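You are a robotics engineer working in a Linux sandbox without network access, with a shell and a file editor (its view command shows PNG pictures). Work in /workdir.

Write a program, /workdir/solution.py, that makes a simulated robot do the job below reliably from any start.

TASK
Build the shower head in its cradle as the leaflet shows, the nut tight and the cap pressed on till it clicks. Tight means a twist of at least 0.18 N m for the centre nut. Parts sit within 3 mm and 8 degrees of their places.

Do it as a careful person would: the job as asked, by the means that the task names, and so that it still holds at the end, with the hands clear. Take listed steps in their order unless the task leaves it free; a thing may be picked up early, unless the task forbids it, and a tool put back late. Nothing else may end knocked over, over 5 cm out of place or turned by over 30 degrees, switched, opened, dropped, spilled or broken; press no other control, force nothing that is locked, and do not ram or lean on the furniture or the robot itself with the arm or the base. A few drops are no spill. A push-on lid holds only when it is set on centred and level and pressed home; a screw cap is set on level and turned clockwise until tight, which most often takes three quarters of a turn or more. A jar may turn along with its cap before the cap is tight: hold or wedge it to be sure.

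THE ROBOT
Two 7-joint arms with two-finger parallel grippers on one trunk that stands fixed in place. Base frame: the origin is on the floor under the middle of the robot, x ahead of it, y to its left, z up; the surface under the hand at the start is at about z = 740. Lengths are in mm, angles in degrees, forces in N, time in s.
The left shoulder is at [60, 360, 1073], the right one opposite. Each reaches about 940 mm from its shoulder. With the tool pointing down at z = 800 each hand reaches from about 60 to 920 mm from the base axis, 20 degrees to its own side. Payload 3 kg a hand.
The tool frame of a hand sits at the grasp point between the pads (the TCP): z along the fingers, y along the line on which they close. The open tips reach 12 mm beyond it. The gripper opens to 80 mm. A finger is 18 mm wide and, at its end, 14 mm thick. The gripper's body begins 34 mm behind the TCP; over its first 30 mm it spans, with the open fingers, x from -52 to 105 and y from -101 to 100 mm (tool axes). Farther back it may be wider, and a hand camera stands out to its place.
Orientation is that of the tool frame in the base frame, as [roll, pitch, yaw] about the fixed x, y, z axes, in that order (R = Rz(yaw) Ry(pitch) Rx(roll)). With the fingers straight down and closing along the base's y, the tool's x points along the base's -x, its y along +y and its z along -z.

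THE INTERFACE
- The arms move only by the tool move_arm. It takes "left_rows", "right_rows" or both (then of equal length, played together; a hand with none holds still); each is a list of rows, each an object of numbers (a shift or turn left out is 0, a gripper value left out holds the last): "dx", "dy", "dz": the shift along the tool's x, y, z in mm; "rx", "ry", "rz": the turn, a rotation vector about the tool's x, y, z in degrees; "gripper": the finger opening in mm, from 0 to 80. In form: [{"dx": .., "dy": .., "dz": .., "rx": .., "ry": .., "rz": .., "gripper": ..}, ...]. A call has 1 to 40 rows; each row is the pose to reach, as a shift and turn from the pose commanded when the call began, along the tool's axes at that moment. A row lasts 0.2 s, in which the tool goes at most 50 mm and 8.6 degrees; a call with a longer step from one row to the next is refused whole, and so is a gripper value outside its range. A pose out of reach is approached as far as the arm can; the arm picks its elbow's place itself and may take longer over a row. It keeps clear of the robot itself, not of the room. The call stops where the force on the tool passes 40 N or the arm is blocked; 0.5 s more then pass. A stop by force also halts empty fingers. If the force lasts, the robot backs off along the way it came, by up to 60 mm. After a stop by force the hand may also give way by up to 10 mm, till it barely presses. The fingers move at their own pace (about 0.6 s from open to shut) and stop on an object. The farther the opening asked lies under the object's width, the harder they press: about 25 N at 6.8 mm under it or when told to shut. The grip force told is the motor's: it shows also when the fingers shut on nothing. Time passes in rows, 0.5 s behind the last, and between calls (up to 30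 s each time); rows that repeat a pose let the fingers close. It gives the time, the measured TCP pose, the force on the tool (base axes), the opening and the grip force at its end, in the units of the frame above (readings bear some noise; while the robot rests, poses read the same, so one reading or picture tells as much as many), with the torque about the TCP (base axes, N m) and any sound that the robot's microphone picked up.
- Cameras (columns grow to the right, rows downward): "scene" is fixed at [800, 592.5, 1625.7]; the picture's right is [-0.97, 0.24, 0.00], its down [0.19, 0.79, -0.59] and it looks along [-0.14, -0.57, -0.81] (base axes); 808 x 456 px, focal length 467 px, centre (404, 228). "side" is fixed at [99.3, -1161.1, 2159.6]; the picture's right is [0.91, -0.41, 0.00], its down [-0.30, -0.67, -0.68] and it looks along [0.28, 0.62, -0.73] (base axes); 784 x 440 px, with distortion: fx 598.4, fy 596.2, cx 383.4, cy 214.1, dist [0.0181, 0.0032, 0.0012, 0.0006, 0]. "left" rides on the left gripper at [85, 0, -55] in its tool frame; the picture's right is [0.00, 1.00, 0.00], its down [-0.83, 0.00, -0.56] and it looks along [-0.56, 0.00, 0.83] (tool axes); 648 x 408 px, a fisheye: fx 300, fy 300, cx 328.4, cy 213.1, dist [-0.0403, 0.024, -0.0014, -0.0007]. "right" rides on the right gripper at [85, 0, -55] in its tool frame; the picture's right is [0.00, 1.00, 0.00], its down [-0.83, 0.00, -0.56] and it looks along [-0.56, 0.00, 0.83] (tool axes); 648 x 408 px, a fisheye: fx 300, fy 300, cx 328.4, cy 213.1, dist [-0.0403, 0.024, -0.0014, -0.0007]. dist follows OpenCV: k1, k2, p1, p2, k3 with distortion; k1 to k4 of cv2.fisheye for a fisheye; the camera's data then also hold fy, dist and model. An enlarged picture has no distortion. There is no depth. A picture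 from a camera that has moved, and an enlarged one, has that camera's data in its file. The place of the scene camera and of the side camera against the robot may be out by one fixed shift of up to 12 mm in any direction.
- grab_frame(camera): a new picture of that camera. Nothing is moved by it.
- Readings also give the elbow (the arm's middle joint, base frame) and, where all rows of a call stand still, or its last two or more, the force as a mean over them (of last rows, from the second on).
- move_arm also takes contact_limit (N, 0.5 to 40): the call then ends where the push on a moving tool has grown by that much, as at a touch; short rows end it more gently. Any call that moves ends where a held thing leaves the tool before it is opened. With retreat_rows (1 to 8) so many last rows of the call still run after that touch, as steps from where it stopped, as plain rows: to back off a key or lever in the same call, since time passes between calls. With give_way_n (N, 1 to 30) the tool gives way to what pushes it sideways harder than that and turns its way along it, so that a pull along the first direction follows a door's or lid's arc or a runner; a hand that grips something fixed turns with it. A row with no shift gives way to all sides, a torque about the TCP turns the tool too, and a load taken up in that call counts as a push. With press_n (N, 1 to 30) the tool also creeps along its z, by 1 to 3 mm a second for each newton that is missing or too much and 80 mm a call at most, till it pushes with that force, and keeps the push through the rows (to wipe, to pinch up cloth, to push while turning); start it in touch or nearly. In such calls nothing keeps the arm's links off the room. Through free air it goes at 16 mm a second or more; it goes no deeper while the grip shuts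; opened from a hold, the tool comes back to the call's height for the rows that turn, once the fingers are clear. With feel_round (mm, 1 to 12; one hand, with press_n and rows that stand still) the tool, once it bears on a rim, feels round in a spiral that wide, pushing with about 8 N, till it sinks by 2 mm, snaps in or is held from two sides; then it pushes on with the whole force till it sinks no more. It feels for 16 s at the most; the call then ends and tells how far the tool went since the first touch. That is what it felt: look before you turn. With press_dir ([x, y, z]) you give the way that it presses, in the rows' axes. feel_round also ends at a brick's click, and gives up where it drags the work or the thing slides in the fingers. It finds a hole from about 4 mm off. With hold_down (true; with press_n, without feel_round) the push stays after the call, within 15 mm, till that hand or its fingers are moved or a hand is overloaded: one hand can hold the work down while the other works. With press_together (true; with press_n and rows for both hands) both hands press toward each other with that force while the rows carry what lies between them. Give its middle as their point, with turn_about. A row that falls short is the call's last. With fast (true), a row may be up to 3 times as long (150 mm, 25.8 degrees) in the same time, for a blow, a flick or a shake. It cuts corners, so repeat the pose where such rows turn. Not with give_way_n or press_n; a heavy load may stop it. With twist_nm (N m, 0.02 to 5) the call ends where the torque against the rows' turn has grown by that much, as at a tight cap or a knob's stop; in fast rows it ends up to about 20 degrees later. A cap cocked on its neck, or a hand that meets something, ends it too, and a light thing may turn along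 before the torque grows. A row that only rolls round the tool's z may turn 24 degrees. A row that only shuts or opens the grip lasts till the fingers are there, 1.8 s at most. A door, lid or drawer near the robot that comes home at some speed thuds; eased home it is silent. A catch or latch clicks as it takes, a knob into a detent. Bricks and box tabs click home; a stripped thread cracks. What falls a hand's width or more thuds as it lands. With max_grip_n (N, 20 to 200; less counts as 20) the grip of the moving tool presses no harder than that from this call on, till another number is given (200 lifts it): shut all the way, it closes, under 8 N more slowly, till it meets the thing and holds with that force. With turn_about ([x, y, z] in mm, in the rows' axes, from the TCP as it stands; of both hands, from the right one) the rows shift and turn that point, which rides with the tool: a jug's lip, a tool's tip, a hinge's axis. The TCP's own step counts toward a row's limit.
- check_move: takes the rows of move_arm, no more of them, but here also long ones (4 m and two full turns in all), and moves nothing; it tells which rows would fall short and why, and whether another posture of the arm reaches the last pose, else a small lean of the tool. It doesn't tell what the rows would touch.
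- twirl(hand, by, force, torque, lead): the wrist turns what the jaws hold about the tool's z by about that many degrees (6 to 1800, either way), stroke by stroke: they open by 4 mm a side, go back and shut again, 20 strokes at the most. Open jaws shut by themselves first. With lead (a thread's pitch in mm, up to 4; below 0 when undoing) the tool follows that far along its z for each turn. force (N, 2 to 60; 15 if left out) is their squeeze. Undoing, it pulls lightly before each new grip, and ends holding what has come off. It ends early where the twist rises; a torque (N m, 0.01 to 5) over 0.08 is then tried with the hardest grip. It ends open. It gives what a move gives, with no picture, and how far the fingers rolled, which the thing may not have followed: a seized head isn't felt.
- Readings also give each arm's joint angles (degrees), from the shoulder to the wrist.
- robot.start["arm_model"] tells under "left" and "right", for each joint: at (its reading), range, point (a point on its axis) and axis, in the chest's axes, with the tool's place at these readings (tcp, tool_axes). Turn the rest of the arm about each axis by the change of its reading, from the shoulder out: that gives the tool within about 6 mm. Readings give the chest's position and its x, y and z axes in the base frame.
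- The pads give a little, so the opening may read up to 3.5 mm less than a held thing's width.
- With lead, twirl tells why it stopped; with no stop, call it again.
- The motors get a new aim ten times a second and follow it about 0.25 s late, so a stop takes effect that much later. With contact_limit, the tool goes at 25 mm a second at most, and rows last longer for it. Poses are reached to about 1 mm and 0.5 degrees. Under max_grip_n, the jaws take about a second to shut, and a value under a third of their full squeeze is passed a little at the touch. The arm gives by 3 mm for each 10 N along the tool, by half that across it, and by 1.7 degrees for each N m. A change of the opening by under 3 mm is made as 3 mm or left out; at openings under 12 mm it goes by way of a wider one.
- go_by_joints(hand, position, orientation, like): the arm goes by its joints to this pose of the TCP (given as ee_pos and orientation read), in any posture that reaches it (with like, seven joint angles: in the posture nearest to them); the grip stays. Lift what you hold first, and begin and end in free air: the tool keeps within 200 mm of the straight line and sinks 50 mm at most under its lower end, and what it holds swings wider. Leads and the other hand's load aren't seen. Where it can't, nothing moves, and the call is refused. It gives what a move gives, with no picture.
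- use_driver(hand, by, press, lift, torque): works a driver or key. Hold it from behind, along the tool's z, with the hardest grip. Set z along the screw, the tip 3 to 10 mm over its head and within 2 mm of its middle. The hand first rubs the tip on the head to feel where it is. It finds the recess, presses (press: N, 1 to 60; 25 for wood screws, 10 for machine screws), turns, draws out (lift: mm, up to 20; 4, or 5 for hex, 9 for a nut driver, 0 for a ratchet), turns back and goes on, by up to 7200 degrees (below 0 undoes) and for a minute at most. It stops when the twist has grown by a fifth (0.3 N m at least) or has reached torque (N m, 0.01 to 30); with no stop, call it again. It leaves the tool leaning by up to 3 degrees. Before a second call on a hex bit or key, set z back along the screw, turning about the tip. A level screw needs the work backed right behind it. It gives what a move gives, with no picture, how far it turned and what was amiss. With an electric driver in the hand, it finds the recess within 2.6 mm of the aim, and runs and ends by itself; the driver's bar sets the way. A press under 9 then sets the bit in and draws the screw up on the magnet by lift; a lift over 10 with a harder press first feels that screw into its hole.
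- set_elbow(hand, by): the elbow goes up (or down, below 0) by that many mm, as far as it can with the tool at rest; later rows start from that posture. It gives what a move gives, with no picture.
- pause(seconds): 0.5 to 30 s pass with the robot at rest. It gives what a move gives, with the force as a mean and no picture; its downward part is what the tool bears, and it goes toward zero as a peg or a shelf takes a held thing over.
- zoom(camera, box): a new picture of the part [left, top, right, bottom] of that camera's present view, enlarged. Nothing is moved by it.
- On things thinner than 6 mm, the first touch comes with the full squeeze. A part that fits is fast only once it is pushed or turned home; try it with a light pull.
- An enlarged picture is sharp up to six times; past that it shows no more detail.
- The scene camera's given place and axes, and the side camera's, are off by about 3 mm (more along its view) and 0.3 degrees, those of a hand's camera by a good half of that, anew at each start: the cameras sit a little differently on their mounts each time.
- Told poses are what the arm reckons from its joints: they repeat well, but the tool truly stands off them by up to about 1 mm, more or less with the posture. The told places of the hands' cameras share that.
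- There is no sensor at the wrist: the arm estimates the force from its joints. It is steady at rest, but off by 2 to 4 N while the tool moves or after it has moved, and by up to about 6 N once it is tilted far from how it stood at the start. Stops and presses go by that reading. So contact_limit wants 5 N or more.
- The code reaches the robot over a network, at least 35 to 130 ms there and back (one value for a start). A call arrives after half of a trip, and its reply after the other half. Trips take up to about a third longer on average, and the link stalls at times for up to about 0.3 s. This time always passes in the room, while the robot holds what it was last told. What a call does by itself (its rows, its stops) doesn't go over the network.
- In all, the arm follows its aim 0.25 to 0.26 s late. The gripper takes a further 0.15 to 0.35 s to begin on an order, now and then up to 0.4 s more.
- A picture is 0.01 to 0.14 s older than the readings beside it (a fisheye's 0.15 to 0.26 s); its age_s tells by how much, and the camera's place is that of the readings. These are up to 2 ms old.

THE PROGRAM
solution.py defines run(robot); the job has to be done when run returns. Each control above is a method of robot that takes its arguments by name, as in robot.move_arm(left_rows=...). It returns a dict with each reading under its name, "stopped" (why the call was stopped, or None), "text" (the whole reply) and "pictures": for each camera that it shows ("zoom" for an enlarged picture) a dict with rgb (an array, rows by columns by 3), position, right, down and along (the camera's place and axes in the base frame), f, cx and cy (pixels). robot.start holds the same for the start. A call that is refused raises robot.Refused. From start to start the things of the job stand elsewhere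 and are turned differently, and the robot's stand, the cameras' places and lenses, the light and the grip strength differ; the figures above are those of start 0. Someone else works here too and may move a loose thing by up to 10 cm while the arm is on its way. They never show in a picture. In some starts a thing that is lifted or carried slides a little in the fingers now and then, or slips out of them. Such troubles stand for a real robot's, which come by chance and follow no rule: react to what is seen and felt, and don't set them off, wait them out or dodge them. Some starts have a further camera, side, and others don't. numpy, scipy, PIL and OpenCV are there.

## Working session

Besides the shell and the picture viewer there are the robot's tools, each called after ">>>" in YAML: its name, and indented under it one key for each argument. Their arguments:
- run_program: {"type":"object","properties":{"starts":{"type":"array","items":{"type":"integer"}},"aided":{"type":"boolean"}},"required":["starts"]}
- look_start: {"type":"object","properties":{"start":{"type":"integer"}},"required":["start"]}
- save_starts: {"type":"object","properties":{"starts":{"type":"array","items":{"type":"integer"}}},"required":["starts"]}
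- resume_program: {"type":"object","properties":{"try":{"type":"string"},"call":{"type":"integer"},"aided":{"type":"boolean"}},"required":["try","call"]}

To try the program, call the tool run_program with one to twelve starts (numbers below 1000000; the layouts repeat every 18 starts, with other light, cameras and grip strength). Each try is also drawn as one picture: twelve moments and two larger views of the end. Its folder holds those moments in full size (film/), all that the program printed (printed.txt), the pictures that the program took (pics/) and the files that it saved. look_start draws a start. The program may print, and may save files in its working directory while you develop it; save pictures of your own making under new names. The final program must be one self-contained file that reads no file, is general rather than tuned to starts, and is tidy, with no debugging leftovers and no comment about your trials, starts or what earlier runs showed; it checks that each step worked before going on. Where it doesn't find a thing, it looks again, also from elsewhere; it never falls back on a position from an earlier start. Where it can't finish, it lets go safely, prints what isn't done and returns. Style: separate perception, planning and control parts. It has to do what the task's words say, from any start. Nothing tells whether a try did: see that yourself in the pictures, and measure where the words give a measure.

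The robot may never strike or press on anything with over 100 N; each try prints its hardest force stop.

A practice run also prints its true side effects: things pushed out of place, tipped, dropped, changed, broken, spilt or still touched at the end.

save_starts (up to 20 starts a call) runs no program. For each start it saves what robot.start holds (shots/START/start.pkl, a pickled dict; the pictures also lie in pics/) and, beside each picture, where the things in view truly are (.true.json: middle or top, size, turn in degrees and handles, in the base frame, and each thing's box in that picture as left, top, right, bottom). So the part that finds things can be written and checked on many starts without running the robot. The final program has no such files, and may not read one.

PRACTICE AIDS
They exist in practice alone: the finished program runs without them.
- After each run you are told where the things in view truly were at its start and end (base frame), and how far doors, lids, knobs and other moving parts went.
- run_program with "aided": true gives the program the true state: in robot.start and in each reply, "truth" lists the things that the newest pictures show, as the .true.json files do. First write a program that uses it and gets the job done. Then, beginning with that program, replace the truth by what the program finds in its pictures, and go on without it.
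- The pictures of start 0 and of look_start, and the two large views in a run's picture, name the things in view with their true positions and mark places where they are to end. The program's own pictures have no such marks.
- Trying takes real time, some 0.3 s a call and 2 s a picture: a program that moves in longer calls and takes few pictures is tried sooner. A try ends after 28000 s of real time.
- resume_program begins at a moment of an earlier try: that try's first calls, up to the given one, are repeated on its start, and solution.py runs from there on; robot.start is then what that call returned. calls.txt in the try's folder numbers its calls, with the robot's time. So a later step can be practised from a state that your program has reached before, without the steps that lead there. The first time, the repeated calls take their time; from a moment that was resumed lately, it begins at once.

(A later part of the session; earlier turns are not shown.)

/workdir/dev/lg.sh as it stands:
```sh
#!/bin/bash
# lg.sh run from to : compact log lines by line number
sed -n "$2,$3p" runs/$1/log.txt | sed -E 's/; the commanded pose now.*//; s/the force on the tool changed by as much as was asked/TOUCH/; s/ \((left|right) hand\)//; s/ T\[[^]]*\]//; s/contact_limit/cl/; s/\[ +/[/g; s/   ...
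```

```bash
cd /workdir && dev/lg.sh 033_start213 1 2000 330 | grep -v "TRUE.*\(pod\|seal\|strainer\|limiter\|turbine\|face\)" | sed -E 's/ J\[[^]]*\]//' > /tmp/l.txt; head -22 /tmp/l.txt; grep -o "OTHER F.*" /tmp/l.txt | awk 'NR%4==0' | tr '\n' ' ' | sed 's/OTHER F//g'; echo; sed -n '/nut_gap/h; /short_stroke True/,$p' /tmp/l.txt | tail -62 | cut -c1-150; grep -n "fell short\|out of reach" runs/030_start213/log.txt | cut -c1-330
```

```text
>> tighten_nut [call 0]
>> surround centre nut@[698.35 -100.07 836.24] tilt 0.0 yaw 0.0 -86.0 [call 0]
 TRUE #1 centre nut [699.0, -100.0, 841.0] yaw 77.0 tilt 0
 TRUE #1 trim cap [818.0, 280.0, 748.0] yaw 164.0 tilt 0
 TRUE #1 shower housing [699.0, -100.0, 796.0] yaw -90.0 tilt 0
 TRUE #1 leaflet [1059.0, -12.0, 873.0] yaw -87.0 tilt 0
#1 t=2323.3 L n=20 g= -> [698.4, -99.3, 849.0] [-180.0, -0.1, 94.1] F[0.4, -0.2, -0.1] w=40.1 gf=0.1 
>> nut_gap [call 1]
 fit0 #2 centre nut [699.11 -99.68 836.41] tilt 0.0 yaw -0.0 sup 0.89 n 129 (moved [0.76 0.4 0.18])
<< nut_gap 1.0722773902379714
#3 t=2328.3 R n=17 g=0.0 -> [660.7, -211.4, 853.6] [-180.0, 57.8, -110.2] F[0.4, 0.0, 1.2] w=0.0 gf=23.8 
#4 t=2330.2 R n=7 g= -> [674.0, -170.8, 845.3] [-180.0, 57.8, -110.2] F[-1.4, -0.3, 1.9] w=0.0 gf=23.6 
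#5 t=2333.4 R n=16 g= {'cl': 7.0} -> [674.6, -171.5, 839.1] [179.9, 57.8, -110.2] F[-1.2, -1.7, 2.6] w=0.0 gf=24.1 stopped in row 13: TOUCH
#6 t=2335.9 R n=10 g= {'press_n': 18, 'hold_down': True, 'press_dir': [0.846, -0.001, 0.533]} -> [674.3, -171.2, 839.0] [-179.7, 58.1, -109.9] F[0.7, -0.1, 16.8] w=0.0 gf=24.4 
>> short_stroke centre nut@[699.11 -99.68 836.41] tilt 0.0 yaw 0.0 [call 6]
 TRUE #7 centre nut [699.0, -100.0, 841.0] yaw 78.0 tilt 0
#7 t=2337.5 L n=2 g=0.0 {'max_grip_n': 30.0} -> [698.8, -98.8, 849.9] [179.9, 0.0, 94.2] F[4.3, -1.4, 0.2] w=28.3 gf=30.3 OTHER F[0.9, 0.0, 16.9]
#8 t=2338.3 L n=1 g= -> [698.8, -98.8, 849.9] [179.9, 0.0, 94.2] F[3.4, -0.6, 0.5] w=28.3 gf=29.3 OTHER F[0.6, -0.2, 17.0]
 TRUE #9 centre nut [699.0, -100.0, 841.0] yaw 70.0 tilt 0
#9 t=2339.4 L n=3 g= -> [698.9, -98.8, 849.9] [179.9, 0.0, 86.2] F[2.2, 0.8, -0.2] w=28.3 gf=29.7 OTHER F[0.8, 0.1, 16.8]
 TRUE #10 centre nut [699.0, -100.0, 841.0] yaw 63.0 tilt 0
#10 t=2340.6 L n=3 g= -> [698.9, -98.8, 849.9] [179.9, 0.0, 78.3] F[6.2, 0.0, -0.3] w=28.3 gf=29.7 OTHER F[0.7, -0.2, 17.0]
[0.7, -0.2, 17.0] [0.8, 0.0, 17.1] [0.3, 0.5, 19.2] [0.3, 0.4, 16.6] [0.3, 0.5, 16.8] [0.1, 0.3, 16.9] [0.3, 0.4, 16.9] [-0.4, 0.4, 18.9] [-0.4, 0.7, 19.0] [-1.0, 1.0, 16.8] [-0.9, 1.1, 16.9] [-1.1, 1.2, 17.1] [-0.4, 0.7, 18.9] [-0.2, 0.0, 16.4] [-0.1, -0.1, 18.3] [-0.2, -0.4, 18.8] [0.0, -0.1, 19.0] [-1.2, 0.6, 18.3] [-1.2, 0.7, 18.4] [-1.5, 0.9, 18.7] [-1.4, 1.1, 18.2] [-1.5, 0.9, 18.3] [-1.6, 1.1, 18.3] [-1.7, 0.9, 18.9] 
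#114 t=2502.7 L n=3 g= -> [700.7, -98.7, 847.8] [-179.9, -0.2, 54.2] F[4.8, -1.3, 0.4] w=29.1 gf=25.5 OTHER F[-1.7, 0.9, 18.9]
#115 t=2503.9 L n=3 g= -> [700.4, -99.5, 847.8] [-179.8, -0.1, 45.9] F[6.6, -1.9, -1.6] w=29.1 gf=26.1 OTHER F[-1.2, 0.8, 18.9]
#116 t=2506.3 L n=3 g=40.0 -> [700.1, -99.4, 848.1] [-179.9, -0.2, 45.8] F[0.1, -1.4, -0.8] w=40.1 gf=0.1 OTHER F[-1.1, 0.9, 18.4]
<< short_stroke True
#117 t=2507.3 R n=2 g= -> [674.2, -171.8, 844.5] [180.0, 58.3, -109.7] F[-0.1, 0.8, 1.1] w=0.0 gf=23.8 
#118 t=2509.2 R n=7 g= -> [639.3, -264.7, 960.5] [-179.9, 57.7, -110.2] F[-0.3, 1.6, 1.4] w=0.0 gf=23.6 
#119 t=2512.6 R n=14 g= -> [400.0, -400.6, 1021.1] [179.6, 0.4, 179.8] F[1.3, -1.2, 0.9] w=0.0 gf=23.8 
#120 t=2514.3 L n=6 g= -> [699.7, -99.4, 872.1] [-179.9, -0.2, 45.8] F[0.2, 0.4, -1.7] w=40.1 gf=0.0 
>> nut_gap [call 120]
 fit2 #121 centre nut [699.65 -100.92 835.76] tilt 0.2 yaw -0.0 sup 0.95 n 129 (moved [-0.15 -1.17 0.42])
<< nut_gap 0.42186139617531637
>> surround centre nut@[699.65 -100.92 835.76] tilt 0.0 yaw 0.0 -80.7756247623843 [call 121]
#122 t=2517.8 L n=13 g=40.0 -> [700.0, -99.7, 873.7] [-179.9, 0.1, 99.1] F[1.2, 0.0, -1.0] w=40.1 gf=0.1 
#123 t=2520.0 L n=8 g= {'cl': 7.0} -> [699.3, -100.2, 848.9] [-179.9, 0.1, 99.1] F[0.3, -0.2, -0.7] w=40.1 gf=0.0 
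#124 t=2521.5 L n=2 g=0.0 {'max_grip_n': 90} -> [699.3, -100.2, 848.8] [-179.9, 0.1, 99.1] F[0.8, -1.2, -0.8] w=28.5 gf=43.4 
#125 t=2522.3 L n=1 g= -> [699.3, -100.2, 848.8] [-179.9, 0.1, 99.0] F[0.9, -0.8, -1.0] w=28.5 gf=44.0 
 TRUE #126 centre nut [699.0, -101.0, 841.0] yaw -119.0 tilt 0
 TRUE #126 shower housing [699.0, -101.0, 796.0] yaw -111.0 tilt 0
#126 t=2523.8 L n=5 g= -> [699.6, -100.2, 848.3] [180.0, -0.1, 75.3] F[-2.4, 4.2, 2.1] w=28.1 gf=43.8 
#127 t=2526.2 L n=3 g=40.0 -> [699.5, -100.1, 848.3] [180.0, -0.1, 75.3] F[0.8, 1.1, 0.9] w=40.3 gf=0.1 
#128 t=2527.8 L n=5 g= -> [699.2, -100.3, 873.6] [180.0, -0.1, 75.3] F[-0.2, 0.1, -0.4] w=40.3 gf=0.0 
>> turn_back [call 128]
#129 t=2530.7 L n=9 g=80.0 -> [706.2, -76.7, 915.0] [-179.7, 0.2, 79.1] F[0.2, 1.0, -1.1] w=80.0 gf=0.0 
 fit3 #130 spray face [699.12 -101.63 815.99] tilt 0.0 yaw -21.5 sup 0.76 n 437 (moved [-0.54 -0.17 0.44])
 fit4 #130 spray face [699.12 -101.63 815.99] tilt 0.0 yaw -21.5 sup 0.76 n 437 (moved [-0.53 -0.17 0.45])
 fit5 #130 spray face [699.11 -101.63 815.98] tilt 0.0 yaw -21.5 sup 0.76 n 437 (moved [-0.54 -0.17 0.44])
 fit6 #130 spray face [699.13 -101.64 815.85] tilt 0.1 yaw -47.6 sup 0.52 n 435 (moved [-0.52 -0.19 0.31])
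>> surround spray face@[699.65 -101.46 815.54] tilt 0.0 yaw -1.4 -81.51988742385579 [call 130]
#131 t=2534.4 L n=9 g=48.0 -> [699.7, -101.5, 863.0] [179.6, 0.0, 98.9] F[0.4, -0.8, -0.7] w=48.1 gf=0.0 
#132 t=2536.6 L n=8 g= {'cl': 7.0} -> [700.2, -100.6, 837.5] [-179.9, -0.2, 98.4] F[0.4, 0.1, -0.2] w=48.1 gf=0.1 
 TRUE #133 centre nut [700.0, -101.0, 841.0] yaw -119.0 tilt 0
 TRUE #133 shower housing [700.0, -101.0, 796.0] yaw -111.0 tilt 0
#133 t=2538.4 L n=2 g=0.0 {'max_grip_n': 60.0} -> [699.9, -100.7, 837.7] [-179.8, -0.2, 98.4] F[1.2, 0.9, -0.2] w=37.2 gf=43.9 
#134 t=2539.2 L n=1 g= -> [699.9, -100.7, 837.7] [-179.8, -0.2, 98.4] F[1.2, 0.9, -0.2] w=37.2 gf=43.9 
 TRUE #135 centre nut [700.0, -101.0, 841.0] yaw -109.0 tilt 0
 TRUE #135 shower housing [700.0, -101.0, 795.0] yaw -100.0 tilt 0
#135 t=2540.4 L n=3 g= -> [700.0, -100.9, 837.5] [-180.0, -0.1, 110.2] F[-3.0, 2.4, 7.1] w=37.2 gf=44.0 
 TRUE #136 shower housing [700.0, -101.0, 796.0] yaw -100.0 tilt 0
#136 t=2541.9 L n=3 g=42.0 -> [700.0, -100.9, 837.5] [-180.0, -0.1, 110.3] F[0.2, 0.7, -0.4] w=42.2 gf=0.1 
#137 t=2543.3 L n=4 g= -> [700.0, -100.1, 862.5] [-180.0, -0.1, 110.3] F[0.8, 0.8, -1.6] w=42.2 gf=0.1 
#138 t=2545.7 L n=9 g=80.0 -> [694.2, -77.0, 914.7] [-179.8, 0.3, 109.3] F[1.3, -1.6, -1.0] w=80.0 gf=0.0 
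 fit7 #139 spray face [700.23 -101.16 816.13] tilt 0.0 yaw -11.0 sup 0.76 n 434 (moved [0.57 0.29 0.58])
 fit8 #139 spray face [700.22 -101.16 816.12] tilt 0.0 yaw -11.1 sup 0.75 n 434 (moved [0.57 0.29 0.58])
 fit9 #139 spray face [700.24 -101.07 816.08] tilt 0.1 yaw -39.8 sup 0.49 n 438 (moved [0.58 0.39 0.54])
 fit10 #139 spray face [700.24 -101.08 816.08] tilt 0.1 yaw -42.8 sup 0.48 n 437 (moved [0.59 0.38 0.53])
>> surround spray face@[699.65 -101.46 815.54] tilt 0.0 yaw -1.4 -71.03123594160353 [call 139]
#140 t=2549.3 L n=9 g=48.0 -> [700.0, -100.6, 863.5] [-179.9, -0.1, 108.8] F[0.4, 0.6, -0.5] w=48.1 gf=0.0 
#141 t=2551.4 L n=8 g= {'cl': 7.0} -> [699.6, -100.8, 837.7] [-180.0, -0.1, 108.8] F[-0.1, 0.2, 0.7] w=48.1 gf=0.1 
#142 t=2553.3 L n=2 g=0.0 {'max_grip_n': 60.0} -> [699.6, -100.8, 837.7] [180.0, 0.0, 109.3] F[0.7, -0.4, 2.2] w=37.2 gf=43.7 
#143 t=2554.1 L n=1 g= -> [699.6, -100.8, 837.7] [180.0, 0.0, 109.3] F[0.8, -0.5, 2.3] w=37.2 gf=43.3 
#144 t=2555.2 L n=3 g= -> [699.1, -100.9, 837.7] [180.0, 0.0, 118.3] F[0.0, 0.1, 1.6] w=37.2 gf=44.0 
#145 t=2556.8 L n=3 g=42.0 -> [698.9, -100.9, 837.9] [180.0, 0.0, 118.8] F[1.2, -0.1, 0.7] w=42.2 gf=0.0 
#146 t=2558.2 L n=4 g= -> [699.3, -101.0, 862.2] [180.0, 0.0, 118.9] F[1.2, 0.4, -1.0] w=42.2 gf=0.0 
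#147 t=2560.6 L n=9 g=80.0 -> [689.7, -78.6, 914.7] [180.0, 0.0, 118.9] F[0.2, -0.5, 0.4] w=80.0 gf=0.1 
 fit11 #148 spray face [699.3 -101.3 816.03] tilt 0.0 yaw -2.9 sup 0.75 n 435 (moved [-0.35 0.16 0.49])
 fit12 #148 spray face [699.3 -101.3 816.03] tilt 0.0 yaw -2.9 sup 0.74 n 435 (moved [-0.35 0.16 0.49])
 fit13 #148 spray face [699.34 -101.26 815.93] tilt 0.1 yaw -31.7 sup 0.50 n 438 (moved [-0.32 0.2 0.39])
 fit14 #148 spray face [699.3 -101.3 816.04] tilt 0.0 yaw -62.9 sup 0.76 n 434 (moved [-0.35 0.15 0.5 ])
>> clear_hands [call 148]
>> let_go [call 148]
#149 t=2562.2 L n=1 g= -> [689.8, -78.5, 914.7] [180.0, 0.0, 118.9] F[0.4, -0.4, 0.4] w=80.0 gf=0.0 
#150 t=2566.9 L n=17 g= -> [398.6, 398.3, 1020.1] [-180.0, 0.2, -179.8] F[-0.7, -0.9, -0.2] w=80.0 gf=0.2 
2202:#1125 t=2150.8 L  n=9 g=80.0  -> [718.0, -104.4, 910.0] [179.8, 0.1, -13.5] F[0.9, 0.1, 0.1] T[-0.09, 0.07, 0.07] w=80.0 gf=0.2 J[32,71,12,29,-12,81,-156] left hand out of reach, approached as far as the arm can: row 5 (row 5: the arm is stretched; short by 7.0 mm and 3.0 degrees)
2203:!! TROUBLE in inspect: the left hand fell short of its goal
```

```bash
cd /workdir; ls; ls dev dev/src runs | head -120; wc -l dev/src/*.py; grep -n "TROUBLE\|out of reach" runs/033_start213/log.txt | head
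```

```text
dev
log.txt
pics
runs
shots
solution.py
start0
view
dev:
build.sh
cal2.pkl
cal_cam.pkl
cal_tool.pkl
col.pkl
colstat.py
e1.py
e10.py
e2.py
e3.py
e4.py
e5.py
e6.py
e7.py
e8.py
e9.py
ehead.py
geo.py
h2.py
hooks.py
hough.py
lg.sh
lib0.py
meas.py
meas2.py
meas3.py
mkworlds.py
mont.py
nut.py
old
ortho.py
resume.py
search.py
search2.py
src
stat.py
stuck.pkl
sub.py
tdet.py
tfit.py
thunt.py
tmove.py
tnudge.py
tplan.py
trake.py
tstray.py
wl.py
worlds.pkl
wview.py

dev/src:
10_base.py
20_models.py
30_fit.py
35_calib.py
40_detect.py
45_stray.py
50_plan.py
55_grasp.py
60_control.py
70_job.py

runs:
002_start0
003_start0
004_start0
005_start0
005_start1
005_start10
005_start11
005_start2
005_start3
005_start4
005_start5
005_start6
005_start7
005_start8
005_start9
006_start12
006_start13
006_start14
006_start15
006_start16
006_start17
007_start0
008_start0
009_start0
010_start0
011_start0
012_start0
013_start0
014_start0
015_start0
017_start0
017_start2
017_start5
018_start5
019_start1
019_start10
019_start12
019_start15
019_start3
019_start4
019_start6
019_start9
020_start1
020_start10
020_start12
020_start15
021_start11
021_start13
021_start14
021_start15
021_start16
021_start17
021_start6
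021_start7
021_start8
022_start15
   106 dev/src/10_base.py
   219 dev/src/20_models.py
   190 dev/src/30_fit.py
    23 dev/src/35_calib.py
   217 dev/src/40_detect.py
    89 dev/src/45_stray.py
    72 dev/src/50_plan.py
   499 dev/src/55_grasp.py
   206 dev/src/60_control.py
   538 dev/src/70_job.py
  2159 total
191:!! TROUBLE in tighten_nut: the right hand was stopped: it fell short of its goal
```

```bash
cd /workdir; cat dev/src/60_control.py
```

```text
# ------------------------------------------------------------------- control

class Trouble(Exception):
    """Something went otherwise than planned."""


class DeadEnd(Trouble):
    """A trouble that another attempt won't mend."""


class Hand:
    """One arm with its gripper and camera."""
    ROW_SHIFT, ROW_TURN, MAX_ROWS = 40.0, 8.0, 36
    TOUCH, GRIP = 7.0, 30.0

    def __init__(self, robot, name):
        self.robot, self.name = robot, name
        self.offset = np.zeros(3)   # makes the readings of both arms agree
        self.load = None            # the held part, with its pose in the tool's frame
        self.clicked = False        # whether something has snapped in since the last grip
        self.least_push = np.inf    # the upward force from which it counts as bearing down
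        self.read(robot.start)
        self.lens = robot.start["pictures"][name]
        self.mount = inverse(self.pose) @ camera_frame(self.lens)
        shoulder = np.add(robot.start["chest position"], robot.start["arm_model"][name]["point"][0])
        self.arm = Arm(shoulder)

    def read(self, reply):
        self.reply = reply
        self.clicked |= bool(re.search(r"heard:.*(snap|click)", reply.get("text", "")))
        self.opening = float(reply[f"{self.name}_gripper_width"])
        self.squeeze = float(reply[f"{self.name}_grasp_force"])
        self.force = np.array(reply[f"{self.name}_wrist_force"], float)

    @property
    def pose(self):
        angles = self.reply[f"{self.name}_orientation"]
        return pose(self.reply[f"{self.name}_ee_pos"] + self.offset,
                    Rotation.from_euler("xyz", angles, degrees=True).as_matrix())

    @property
    def held(self):
        return Thing(self.load.model, self.pose @ self.load.pose)

    # pictures

    def viewpoint(self, point, yaw, lean, distance):
        """The tool pose from which the camera looks straight at a point."""
        rotation = pointing(yaw, lean)
        return pose(point - rotation @ apply(self.mount, distance * UP), rotation)

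    def look(self):
        picture = self.robot.grab_frame(camera=self.name)["pictures"][self.name]
        return View(picture, self.pose @ self.mount)

    def zoom(self, point, radius):
        """A picture of what lies within `radius` of a point, enlarged as far as that allows."""
        whole = View(self.lens, self.pose @ self.mount)
        distance = np.linalg.norm(point - whole.eye)
        if radius > 0.6 * distance:
            return self.look()
        ray = (point - whole.eye) / distance
        across = np.cross(whole.frame[:3, 1], ray)
        sides = np.array([across, np.cross(ray, across)])
        sides *= radius / np.linalg.norm(sides, axis=1, keepdims=True)
        pixels = whole.project(point + np.vstack([sides, -sides]))
        middle = np.clip((pixels.min(axis=0) + pixels.max(axis=0)) / 2, 30, whole.size - 30)
        half = np.maximum(np.ptp(pixels, axis=0) / 2, 40)
        box = np.concatenate([np.maximum(middle - half, 0), np.minimum(middle + half, whole.size)])
        reply = self.robot.zoom(camera=self.name, box=[int(round(edge)) for edge in box])
        return View(reply["pictures"]["zoom"], whole.frame)

    def look_round(self, point, radius, distance, terrain):
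        """Pictures of what lies within `radius` of a point, from as many of three sides as the hand gets to."""
        views = []
        for roll in (100, 10, -80):
            yaw = self.arm.neutral_yaw(point) + self.arm.side * roll
            for tool in (self.viewpoint(point, yaw, lean, distance) for lean in (-10, 10, -30)):
                if terrain.admits(self.arm, tool) and terrain.overlap(apply(tool, hand_points(80, 80)), 12) < -15:
                    self.travel(tool, terrain, 80)
                    views.append(self.zoom(point, radius))
                    break
        return views

    def locate(self, thing, spreads, others=(), axes=np.eye(3), view=None):
        """Fits a thing in a picture of this hand, minding what hides it."""
        if view is None:
            middle = apply(thing.pose, RIM * UP) if thing.model is HOUSING else thing.middle
            view = self.zoom(middle, 1.1 * thing.model.radius + 3 + 1.5 * max(spreads[-1][:3]))
        near = [other for other in others if other is not thing
                and apart(other.pose, thing.pose) < other.model.radius + thing.model.radius + 110]
        return best_fit(view, thing, spreads, [Gripper(self.pose, self.opening), *near], axes)

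    # motion

    def follow(self, poses, opening=None, **options):
        """Plays the poses in one call; gives the reason if it was stopped."""
        rows = []
        for target in poses:
            step = inverse(self.pose) @ target
            values = np.concatenate([step[:3, 3], turn_vector(step[:3, :3])])
            row = dict(zip(("dx", "dy", "dz", "rx", "ry", "rz"), np.round(values, 3).tolist()))
            rows.append(row if opening is None else {**row, "gripper": float(opening)})
        try:
            self.read(self.robot.move_arm(**{f"{self.name}_rows": rows}, **options))
        except self.robot.Refused as refusal:
            raise Trouble(f"a move was refused: {refusal}") from refusal
        stopped = self.reply["stopped"]
        if self.load and (self.opening < self.load.model.width / 2 or "left the tool" in str(stopped)):
            name, self.load = self.load.model.name, None
            raise Trouble(f"the {name} slipped out of the {self.name} hand")
        return stopped

    def _go(self, targets, step, rest, opening=None, **options):
        path = [self.pose]
        for target in targets:
            path += self.arm.line(path[-1], target, step, self.ROW_TURN)
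        path = path[1:] + [path[-1]] * rest
        while path:
            path[:1] = self.arm.line(self.pose, path[0], step + 5, self.ROW_TURN + 0.5)    # if it has fallen short
            count = 1
            while (count < min(len(path), self.MAX_ROWS)
                   and np.linalg.norm(turn_vector(self.pose[:3, :3].T @ path[count][:3, :3])) < 160):
                count += 1
            stopped = self.follow(path[:count], opening, **options)
            if stopped:
                return stopped
            miss = inverse(self.pose) @ path[count - 1]
            if np.linalg.norm(miss[:3, 3]) > 7 or np.linalg.norm(turn_vector(miss[:3, :3])) > 6:
                return "it fell short of its goal"
            path = path[count:]
        return None

    def move(self, *targets, opening=None, step=ROW_SHIFT, rest=1):
        """Goes straight through the targets, which lie in free air."""
        stopped = self._go(targets, step, rest, opening)
        if stopped:
            raise Trouble(f"the {self.name} hand was stopped: {stopped}")

    def feel(self, *targets, step=3.0, force=TOUCH):
        """Goes slowly through the targets until it touches something; tells whether it did."""
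        return bool(self._go(targets, step, 1, contact_limit=force))

    def lower(self, goal, gain, step=4.0):
        """Lowers the held part to a pose; tells whether it touched something.

        The joints' play changes with each move, so only the share `gain` of the
        sideways miss is made up for.
        """
        held = self.held.pose
        miss = (held - goal)[:3, 3] * [1, 1, 0]
        skew = turn_vector(held[:3, :3] @ goal[:3, :3].T)
        aim = pose(goal[:3, 3] + (1 - gain) * miss, turn((1 - gain) * skew) @ goal[:3, :3])
        return self.feel(aim @ inverse(self.load.pose), step=step)

    def travel(self, goal, terrain, opening=None):
        """Goes over whatever is in the way; a held part is carried low and slowly."""
        points = hand_points(0, max(self.opening, opening or 0))
        if self.load:
            points = np.vstack([points, self.load.surface()])
        route = plan_route(self.arm, self.pose, goal, terrain, points, 35 if self.load else 60)
        self.move(*route, opening=opening, step=22 if self.load else self.ROW_SHIFT, rest=2)

    def screw(self, centre, angle, pitch=0.0):
        """Turns clockwise round a vertical axis, sinking as a thread does."""
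        angles = np.linspace(0, angle, math.ceil(abs(angle) / 7.5) + 1)[1:]
        self.move(*[upright(centre - pitch * share / 360 * UP, -share) @ pose(-centre) @ self.pose
                    for share in angles])

    def bear_down(self, force):
        """Presses on what lies just below, and keeps pressing."""
        self.least_push = self.force[2] + 0.55 * force
        self.feel(raised(self.pose, -12), step=0.8)
        self.follow([self.pose] * 10, press_n=force, hold_down=True,
                    press_dir=np.round(self.pose[:3, :3].T @ -UP, 3).tolist())

    @property
    def bears_down(self):
        return self.force[2] > self.least_push

    def shut(self, force=GRIP):
        self.clicked = False
        self.follow([self.pose] * 2, 0, max_grip_n=force)
        self.follow([self.pose])

    def open(self, opening):
        self.load = None
        self.follow([self.pose] * 3, opening)

    def park(self, table):
        goal = pose([400, 400 * self.arm.side, table + 280], pointing(0))
        if np.abs(goal - self.pose).max() > 3:
            above = raised(self.pose, max(0, table + 200 - self.pose[2, 3]))
            self.move(above, above, goal, rest=0)
            self._untwist()

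    def _untwist(self):
        """The upper arm winds up little by little, until the shoulder's joint runs out; this unwinds it."""
        joints = self.reply[f"{self.name}_joint angles"]
        if abs(joints[2]) > 35:
            with contextlib.suppress(self.robot.Refused):
                self.read(self.robot.go_by_joints(
                    hand=self.name, position=self.reply[f"{self.name}_ee_pos"],
                    orientation=self.reply[f"{self.name}_orientation"], like=(joints * (np.arange(7) % 2)).tolist()))
```

```bash
cd /workdir; sed -n 1,420p dev/src/70_job.py
```

```text
# ------------------------------------------------------------------- the job

class Lookout:
    """Takes the pictures from which the world is known."""
    VIEWPOINTS = [(520, 420, -18), (690, 420, -18), (780, 400, 0),      # x, y to the hand's side, lean
                  (780, 130, 0), (690, 130, -18), (520, 130, -18)]
    SHIFTS = [(0, 0), (-45, 70), (-10, -70)]

    def __init__(self, hands):
        self.hands, self.rounds = hands, 0

    def _top_view(self, table, viewpoints):
        """Each round looks from somewhat elsewhere."""
        ahead, aside = self.SHIFTS[self.rounds % len(self.SHIFTS)]
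        self.rounds += 1
        views = []
        for hand in self.hands:
            hand.park(table)
        for hand in self.hands:
            for x, y, lean in viewpoints:
                hand.move(pose([x + ahead, hand.arm.side * y + aside, table + 300], pointing(0, lean)), opening=80)
                views.append(hand.look())
            hand.park(table)
        return TopView(views, table)

    def find_world(self):
        """Finds the housing and calibrates both cameras on it."""
        for viewpoints in (self.VIEWPOINTS[4:5], self.VIEWPOINTS, self.VIEWPOINTS):
            housing = self._top_view(TABLE_GUESS, viewpoints).find_housing()
            if housing:
                break
        else:
            raise Trouble("the housing is nowhere to be seen")
        places = [self._calibrate(hand, housing)[:3, 3] for hand in self.hands]
        for hand, place in zip(self.hands, places):
            hand.offset = np.mean(places, axis=0) - place
        self.rounds = 0
        return World(Thing(HOUSING, pose(np.mean(places, axis=0))))

    @staticmethod
    def _calibrate(hand, housing):
        centre = apply(housing.pose, RIM * UP)
        sightings = []
        for roll, lean, distance in ((80, 0, 260), (100, 0, 190), (0, 0, 190),
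                                     (-45, 20, 205), (-45, -22, 175), (-100, 0, 190)):
            tool = hand.viewpoint(centre, hand.arm.neutral_yaw(centre) + hand.arm.side * roll, lean, distance)
            if hand.arm.reaches(tool):
                hand.move(tool, rest=2)
                fit = hand.locate(housing, [(5, 5, 5, 0.3, 0.3, 0), (9, 9, 9, 0.3, 0.3, 0)])
                if fit.support > 0.6:
                    sightings.append((hand.pose, inverse(hand.pose @ hand.mount) @ fit.pose))
        hand.park(housing.pose[2, 3])
        if len(sightings) < 3:
            raise Trouble(f"the {hand.name} camera doesn't show the housing clearly")
        hand.mount, place = calibrate(hand.mount, sightings)
        return place

    def survey(self, world):
        world.update(self._top_view(world.table, self.VIEWPOINTS))


class Fitter:
    """Builds the shower head step by step."""
    ATTEMPTS = 6
    HOVER, HOVER_LARGE = 60, 95
    HOLDING_FORCE = 18
    NUDGES = [(0, 0), (0.7, 0), (-0.8, 0), (0, 0.8), (0, -0.8), (1.5, 0), (-1.5, 0)]

    def __init__(self, robot):
        self.hands = [Hand(robot, name) for name in ("left", "right")]
        self.arms = [hand.arm for hand in self.hands]
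        self.hand = self.hands[0]
        self.lookout = Lookout(self.hands)
        self.world = None
        self.taken = None       # the part that was picked up and not put back, as it lay
        self.steps_done = 0

    def build(self):
        self.world = self.persist(self.lookout.find_world)
        self.survey()
        for step in STEPS:
            self.bring_in(step)
            if step.model is NUT:
                for action in (self.run_nut_down, self.tighten_nut, self.turn_back):
                    self.persist(action)
            elif step.model is CAP:
                self.persist(self.press_cap)
            self.steps_done += 1

    def persist(self, action, *arguments):
        """Does an action, with a fresh start after a trouble."""
        for _ in range(2):
            try:
                return action(*arguments)
            except Trouble as trouble:
                self.recover(trouble)
        return action(*arguments)

    def recover(self, trouble):
        if isinstance(trouble, DeadEnd):
            raise trouble
        print(f"Trying again: {trouble}.")
        self.clear_hands()

    def survey(self):
        self.persist(self.lookout.survey, self.world)

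    def use(self, arm):
        """Makes this arm's hand the working one and gets the other out of its way."""
        if self.hand.arm is not arm:
            self.hand.park(self.world.table)
            self.hand = self.other_hand
        return self.hand

    @property
    def other_hand(self):
        return next(hand for hand in self.hands if hand is not self.hand)

    # getting a part into its place

    def bring_in(self, step):
        world = self.world
        for attempt in range(self.ATTEMPTS):
            self.taken = None
            try:
                self.gather()
                self.take(self.choose(step), fitting(step, world))
                self.insert(step)
            except Trouble as trouble:
                self.recover(trouble)
            for roll in (0, 45):
                part = self.persist(self.inspect, step, roll)
                if part and self.is_seated(part, step):
                    world.add_fitted(part, step)
                    return
            if part:
                print(f"Trying again: the {step.model.name} lies in the housing, but not in its place.")
                self.retrieve(step.model, part)
            elif self.taken or attempt:
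                self.retrieve((self.taken or step).model)
            else:
                self.survey()
        raise DeadEnd(f"the {step.model.name} could not be put in")

    def retrieve(self, model, stray=None):
        """Sets a part that may have gone astray upright on the table again, and surveys the table."""
        world = self.world
        for _ in range(7):
            try:
                stray = stray or self.find_stray(model)
                if stray is None:
                    return
                world.loose = [stray, *(thing for thing in world.loose if thing.model is not model
                                        or np.linalg.norm(thing.middle - stray.middle) > 25)]
                grasp = plan_grasp(self.arms, stray, world) or plan_clearing(self.arms, [stray], world)
                if grasp is None:
                    raise Trouble(f"the fingers don't get at the {model.name} where it has fallen")
                self.take(grasp)
                self.put_aside()
            except Trouble as trouble:
                self.recover(trouble)
            stray = None
        self.survey()

    def find_stray(self, model):
        """Looks for a part that lies astray, first in and round the housing, then on the table."""
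        world = self.world
        stray = self.hunt(model, apply(world.housing.pose, LEDGE * UP), HOUSING.radius + model.radius * model.large)
        if stray:
            return stray
        self.survey()
        places = [thing.middle for thing in world.loose if thing.model is model and not model.large]
        return next(filter(None, (self.hunt(model, place, 14) for place in places)), None)

    def hunt(self, model, centre, reach):
        """The part, if it lies astray within reach of a point."""
        world = self.world
        hand = self.use(min(self.arms, key=lambda arm: np.linalg.norm(centre - arm.shoulder)))
        views = hand.look_round(centre, reach + model.radius + 10, 300 if model.large else 200, world.terrain())
        if not views:
            return None
        known = world.things(without=[thing for thing in world.loose if thing.model is model])
        terrain = Terrain(world.table, world.fixtures, known)
        part = Hunt(views, model, world.table_tint, known, lambda points: terrain.overlap(points, 1)).find(centre, reach)
        return part if part and part.is_astray(world.table) else None

    def gather(self):
        """As long as the seal is loose, it draws out the parts that lie where the fingers hardly get at them."""
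        world = self.world
        for _ in range(5):
            grasp, raking = plan_gathering(self.arms, world)
            if grasp is None:
                return
            grasp = self.take(grasp, raking)
            if raking:
                hand, ring = self.hand, grasp.plan.tool @ inverse(grasp.local)
                hand.travel(raised(grasp.plan.tool, POST_TOP), world.terrain())
                self.check_load()
                self.sweep(grasp.plan.part, ring @ inverse(hand.load.pose), grasp.plan.way)
            self.put_aside()
            self.survey()

    def sweep(self, part, start, way):
        """From above its start, the hand goes down behind a part and takes it along the table."""
        hand = self.hand
        blockers = self.world.things() + ([hand.held] if hand.load else [])
        fit = hand.locate(part, [(2, 2, 0.7, 0.2, 0.2, 0)], blockers)
        if fit.support > 0.55:
            start = shifted(start, (fit.pose - part.pose)[:3, 3] * [1, 1, 0])
        hand.move(raised(start, 90), rest=2)
        if hand.feel(start, step=5) and hand.pose[2, 3] > start[2, 3] + 4:
            raise Trouble(f"the way down behind the {part.model.name} is blocked")
        hand.feel(shifted(start, way), step=4)
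        part.pose = shifted(part.pose, way - Sweeper.IDLE * unit(way))
        above = raised(shifted(hand.pose, -5 * unit(way)), 25)
        hand.move(raised(above, -24), above, step=5, rest=0)

    def choose(self, step):
        """A grasp for the step's part; first it is got free, and what hides it is put aside."""
        world, moved, looks = self.world, [], 0
        while looks < 4 and len(moved) < 6:
            parts = [thing for thing in world.loose if thing.model is step.model]
            purpose = fitting(step, world)
            grasp = cheapest(plan_grasp(self.arms, part, world, purpose) for part in parts if not world.covering(part))
            if grasp:
                return grasp
            if push := plan_push(self.arms, parts, world):
                moved.append(step.model)
                self.use(push.arm).travel(raised(push.tool, POST_TOP), world.terrain(), 80)
                self.sweep(push.part, push.tool, push.way)
            elif (parts or looks) and (grasp := plan_clearing(self.arms, parts, world, moved)):
                moved.append(grasp.part.model)
                self.take(grasp)
                self.put_aside()
            else:
                looks += 1
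            self.survey()
        raise DeadEnd(f"the {step.model.name} is nowhere to be {'reached' if parts else 'seen'}")

    def take(self, grasp, purpose=None):
        """Picks a part up, after a close look from above; gives the grasp that was used."""
        world, part, model = self.world, grasp.part, grasp.part.model
        spreads = ([(3, 3, 3, 2, 2, 3), (7, 7, 5, 4, 4, 5)] if model.large else
                   [(2, 2, 0.7, 0.2, 0.2, 0), (6, 6, 0.7, 0.2, 0.2, 0)])
        for _ in range(3):
            hand = self.use(grasp.arm)
            hand.travel(raised(grasp.tool, self.HOVER_LARGE if model.large else self.HOVER),
                        world.terrain(), grasp.opening)
            fit = hand.locate(part, spreads, world.things())
            if fit.support > 0.55:
                part.pose = fit.pose
            elif not part.tipped:
                world.missed.append(part)
                raise Trouble(f"the {model.name} isn't where it was seen")
            if world.terrain(without=[part]).clearance(apply(grasp.tool, hand_points(grasp.width, grasp.opening))):
                break
            grasp = plan_grasp(self.arms, part, world, purpose)
            if grasp is None:
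                raise Trouble(f"the fingers have no room round the {model.name}")
        else:
            raise Trouble(f"there is no clear way to the {model.name}")
        world.tried.append(grasp)
        near = shifted(grasp.tool, 8 * (UP if part.tipped else part.pose[:3, 2]))
        hand.move(raised(near, 20), step=20)
        if hand.feel(raised(near, 17), near, grasp.tool, step=4) and hand.pose[2, 3] > grasp.tool[2, 3] + 2:
            raise Trouble(f"the fingers met something over the {model.name}")
        load = Thing(model, inverse(hand.pose) @ part.pose)
        hand.shut()
        if not -3.6 < hand.opening - grasp.width < 1.5:
            raise Trouble(f"the fingers didn't close on the {model.name}")
        hand.load, self.taken = load, part
        world.loose.remove(part)
        hand.move(raised(hand.pose, 15), step=5, rest=0)
        return grasp

    def check_load(self):
        if not self.measure_load():
            raise Trouble(f"the {self.hand.load.model.name} sits askew in the fingers")

    def measure_load(self):
        """Looks how the part sits in the fingers; tells whether it was found there."""
        hand, model = self.hand, self.hand.load.model
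        across, axis = hand.pose[:3, 1], hand.held.pose[:3, 2]
        ahead = np.cross(across, axis) / np.linalg.norm(np.cross(across, axis))
        axes = np.column_stack([ahead, np.cross(axis, ahead), axis])
        spin = bool(model.sixfold)
        spreads = ([(3, 1, 2.5, 2, 1.5, 0), (8, 2, 8, 6, 5, 0)] if model.by_wall else
                   [(1.2, 1, 0.7, 0.5, 1, 2 * spin), (3, 1, 3, 1.5, 8, 5 * spin)])
        fit = hand.locate(hand.held, spreads, self.world.things(), axes)
        if fit.support > 0.55:
            hand.load.pose = inverse(hand.pose) @ fit.pose
        return fit.support > 0.55

    def sighted_seat(self, step):
        """The seat as this hand sees it now, by the part of the assembly that shows it best."""
        world, hand = self.world, self.hand
        base = world.part(NUT) or world.part(FACE) or world.part(CARRIER) or world.housing
        seat = world.seat(step)
        if step.model.sixfold:      # the held disc hides the rest
            return seat
        fit = hand.locate(base, [(1, 1, 0.6, 0.1, 0.1, 1.5 * bool(base.model.sixfold))], [*world.things(), hand.held])
        if fit.support < 0.6 or fit.count < 50:
            return seat
        return upright(fit.pose[:3, 3], yaw_of(fit.pose)) @ inverse(base.pose) @ seat

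    def insert(self, step):
        """Lowers the held part into its place, trying a little to each side where it catches."""
        world, hand = self.world, self.hand
        terrain = world.terrain()
        release = plan_release(hand.arm, hand.load, world.seat(step), terrain, step.drop + 2)
        if release is None:
            raise Trouble(f"there is no room for the fingers to put the {step.model.name} in")
        poise = raised(turned(world.seat(step), release.yaw), step.poise - step.seat)
        hand.travel(poise @ inverse(hand.load.pose), terrain)
        for nudge in self.NUDGES:
            self.check_load()
            yaws = [release.yaw] if step.model.sixfold else release.yaw + np.array([0, -2, 2, -4, 4])
            release = plan_release(hand.arm, hand.load, world.seat(step), terrain, step.drop + 2, yaws=yaws)
            if release is None:
                raise Trouble(f"the {step.model.name} has slid too far in the fingers")
            facing = upright((0, 0, 0), hand.arm.yaw(hand.pose))
            seat = shifted(turned(self.sighted_seat(step), release.yaw), apply(facing, (*nudge, 0)))
            if self.lower_onto(seat, step, max(release.drop + 0.3, step.proud)):
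                break
            hand.move(raised(hand.pose, step.poise + world.table - hand.held.pose[2, 3]), step=8, rest=2)
        else:
            raise Trouble(f"the {step.model.name} catches on its way in")
        if step.model is NUT:
            hand.screw(hand.held.middle, hand.arm.roll(hand.pose) + Arm.STROKE, THREAD_PITCH)
        hand.open(step.model.width + SLACK)
        hand.move(raised(hand.pose, 25), step=8, rest=0)

    def lower_onto(self, seat, step, height):
        """Centres the held part just over its guide and lowers it; tells whether it got down to the height."""
        hand = self.hand
        over_guide = raised(seat, step.guide + 1.8 - step.seat)
        hand.move(raised(seat, step.poise - 1 - step.seat) @ inverse(hand.load.pose), rest=0)
        touched = hand.lower(raised(over_guide, 4), 0.6, step=5)
        for _ in range(4):
            touched = touched or hand.lower(over_guide, 0.6)
            if touched or apart(hand.held.pose, seat) < 0.35:
                break
        if not touched:
            hand.lower(raised(seat, height - 2 * bool(step.proud)), 0.3, step=3)
        return hand.held.pose[2, 3] < seat[2, 3] + height + 1.6

    def put_aside(self):
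        world, hand = self.world, self.hand
        spot = plan_parking(hand.arm, hand.load, hand.pose[:3, 3], world)
        if spot is None:
            spot = self.taken.pose
        hand.travel(raised(spot, 30) @ inverse(hand.load.pose), world.terrain())
        self.measure_load()
        hand.move(raised(spot, 20) @ inverse(hand.load.pose))
        hand.feel(raised(spot, 0.3) @ inverse(hand.load.pose))
        world.loose.append(hand.held)
        hand.open(hand.load.model.width + SLACK)
        hand.move(raised(hand.pose, 30), step=10, rest=0)
        self.taken = None

    def let_go(self):
        """Sets down what is held and lifts the hand clear."""
        hand = self.hand
        with contextlib.suppress(Trouble):
            if hand.load:
                self.put_aside()
        with contextlib.suppress(Trouble):
            if hand.load or hand.opening > 3 and hand.squeeze > 8:
                hand.open(min(hand.opening + 8, 80))
        with contextlib.suppress(Trouble):
            hand.move(raised(hand.pose, max(0, self.world.table + 160 - hand.pose[2, 3])), step=15, rest=0)

    def look_down(self, roll=0):
        """A close picture of the whole housing, with the wrist rolled by about so much toward its middle."""
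        centre = apply(self.world.housing.pose, RIM * UP)
        present = self.hand.arm.roll(self.hand.pose)
        rolls = sorted(range(-110, 111, 10), key=lambda other: abs(other - present + math.copysign(roll, present)))
        for hand, roll in itertools.product((self.hand, self.other_hand), rolls):
            tool = hand.viewpoint(centre, hand.arm.neutral_yaw(centre) + roll, 0, 190)
            if hand.arm.reaches(tool):
                self.use(hand.arm).travel(tool, self.world.terrain(), 80)
                return hand.zoom(centre, 92)
        raise DeadEnd("the housing stands out of reach")

    def inspect(self, step, roll):
        """Looks into the housing; gives the step's part if it is there."""
        view = self.look_down(roll)
        world, hand = self.world, self.hand
        part = Thing(step.model, raised(world.seat(step), step.proud))
        for base in (world.housing, world.part(FACE) or world.part(CARRIER)):
            if base:
                spreads = [(1, 1, 0.5, 0.1, 0.1, 1.5 * bool(base.model.sixfold))]
                fit = hand.locate(base, spreads, [*world.things(), part], view=view)
                if fit.support > 0.6 and fit.count > 50:
                    if base is world.housing:
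                        world.move_housing(fit.pose[:3, 3])
                    else:
                        base.pose = upright([*fit.pose[:2, 3], base.pose[2, 3]], yaw_of(fit.pose))
        part.pose = raised(world.seat(step), step.proud)
        spin = bool(step.model.sixfold)
        fit = hand.locate(part, [(0.7, 0.7, 1.5, 1, 1, 2 * spin), (3, 3, 6, 6, 6, 6 * spin)], world.things(),
                          view=view if step.model.large else None)
        return Thing(step.model, fit.pose) if fit.support > 0.63 else None

    def is_seated(self, part, step):
        seat, model = self.world.seat(step), step.model
        rise = part.pose[2, 3] - seat[2, 3]
        return (apart(part.pose, seat) < 2.2 and -2.5 < rise < step.proud + (2 if model.large else 2.9)
                and tilt_of(part.pose) < (1.5 if model.large else 5)
                and (not model.sixfold or abs(wrap(yaw_of(part.pose) - yaw_of(seat), 60)) < 5))

    # the nut and the cap

    def nut_gap(self):
        """Looks how far the nut still is from its seat."""
        nut = self.world.part(NUT)
        fit = self.hand.locate(nut, [(0.6, 0.6, 1.2, 0.3, 0.3, 0), (1, 1, 3, 0.3, 0.3, 0)], self.world.things())
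        if fit.support < 0.6:
```

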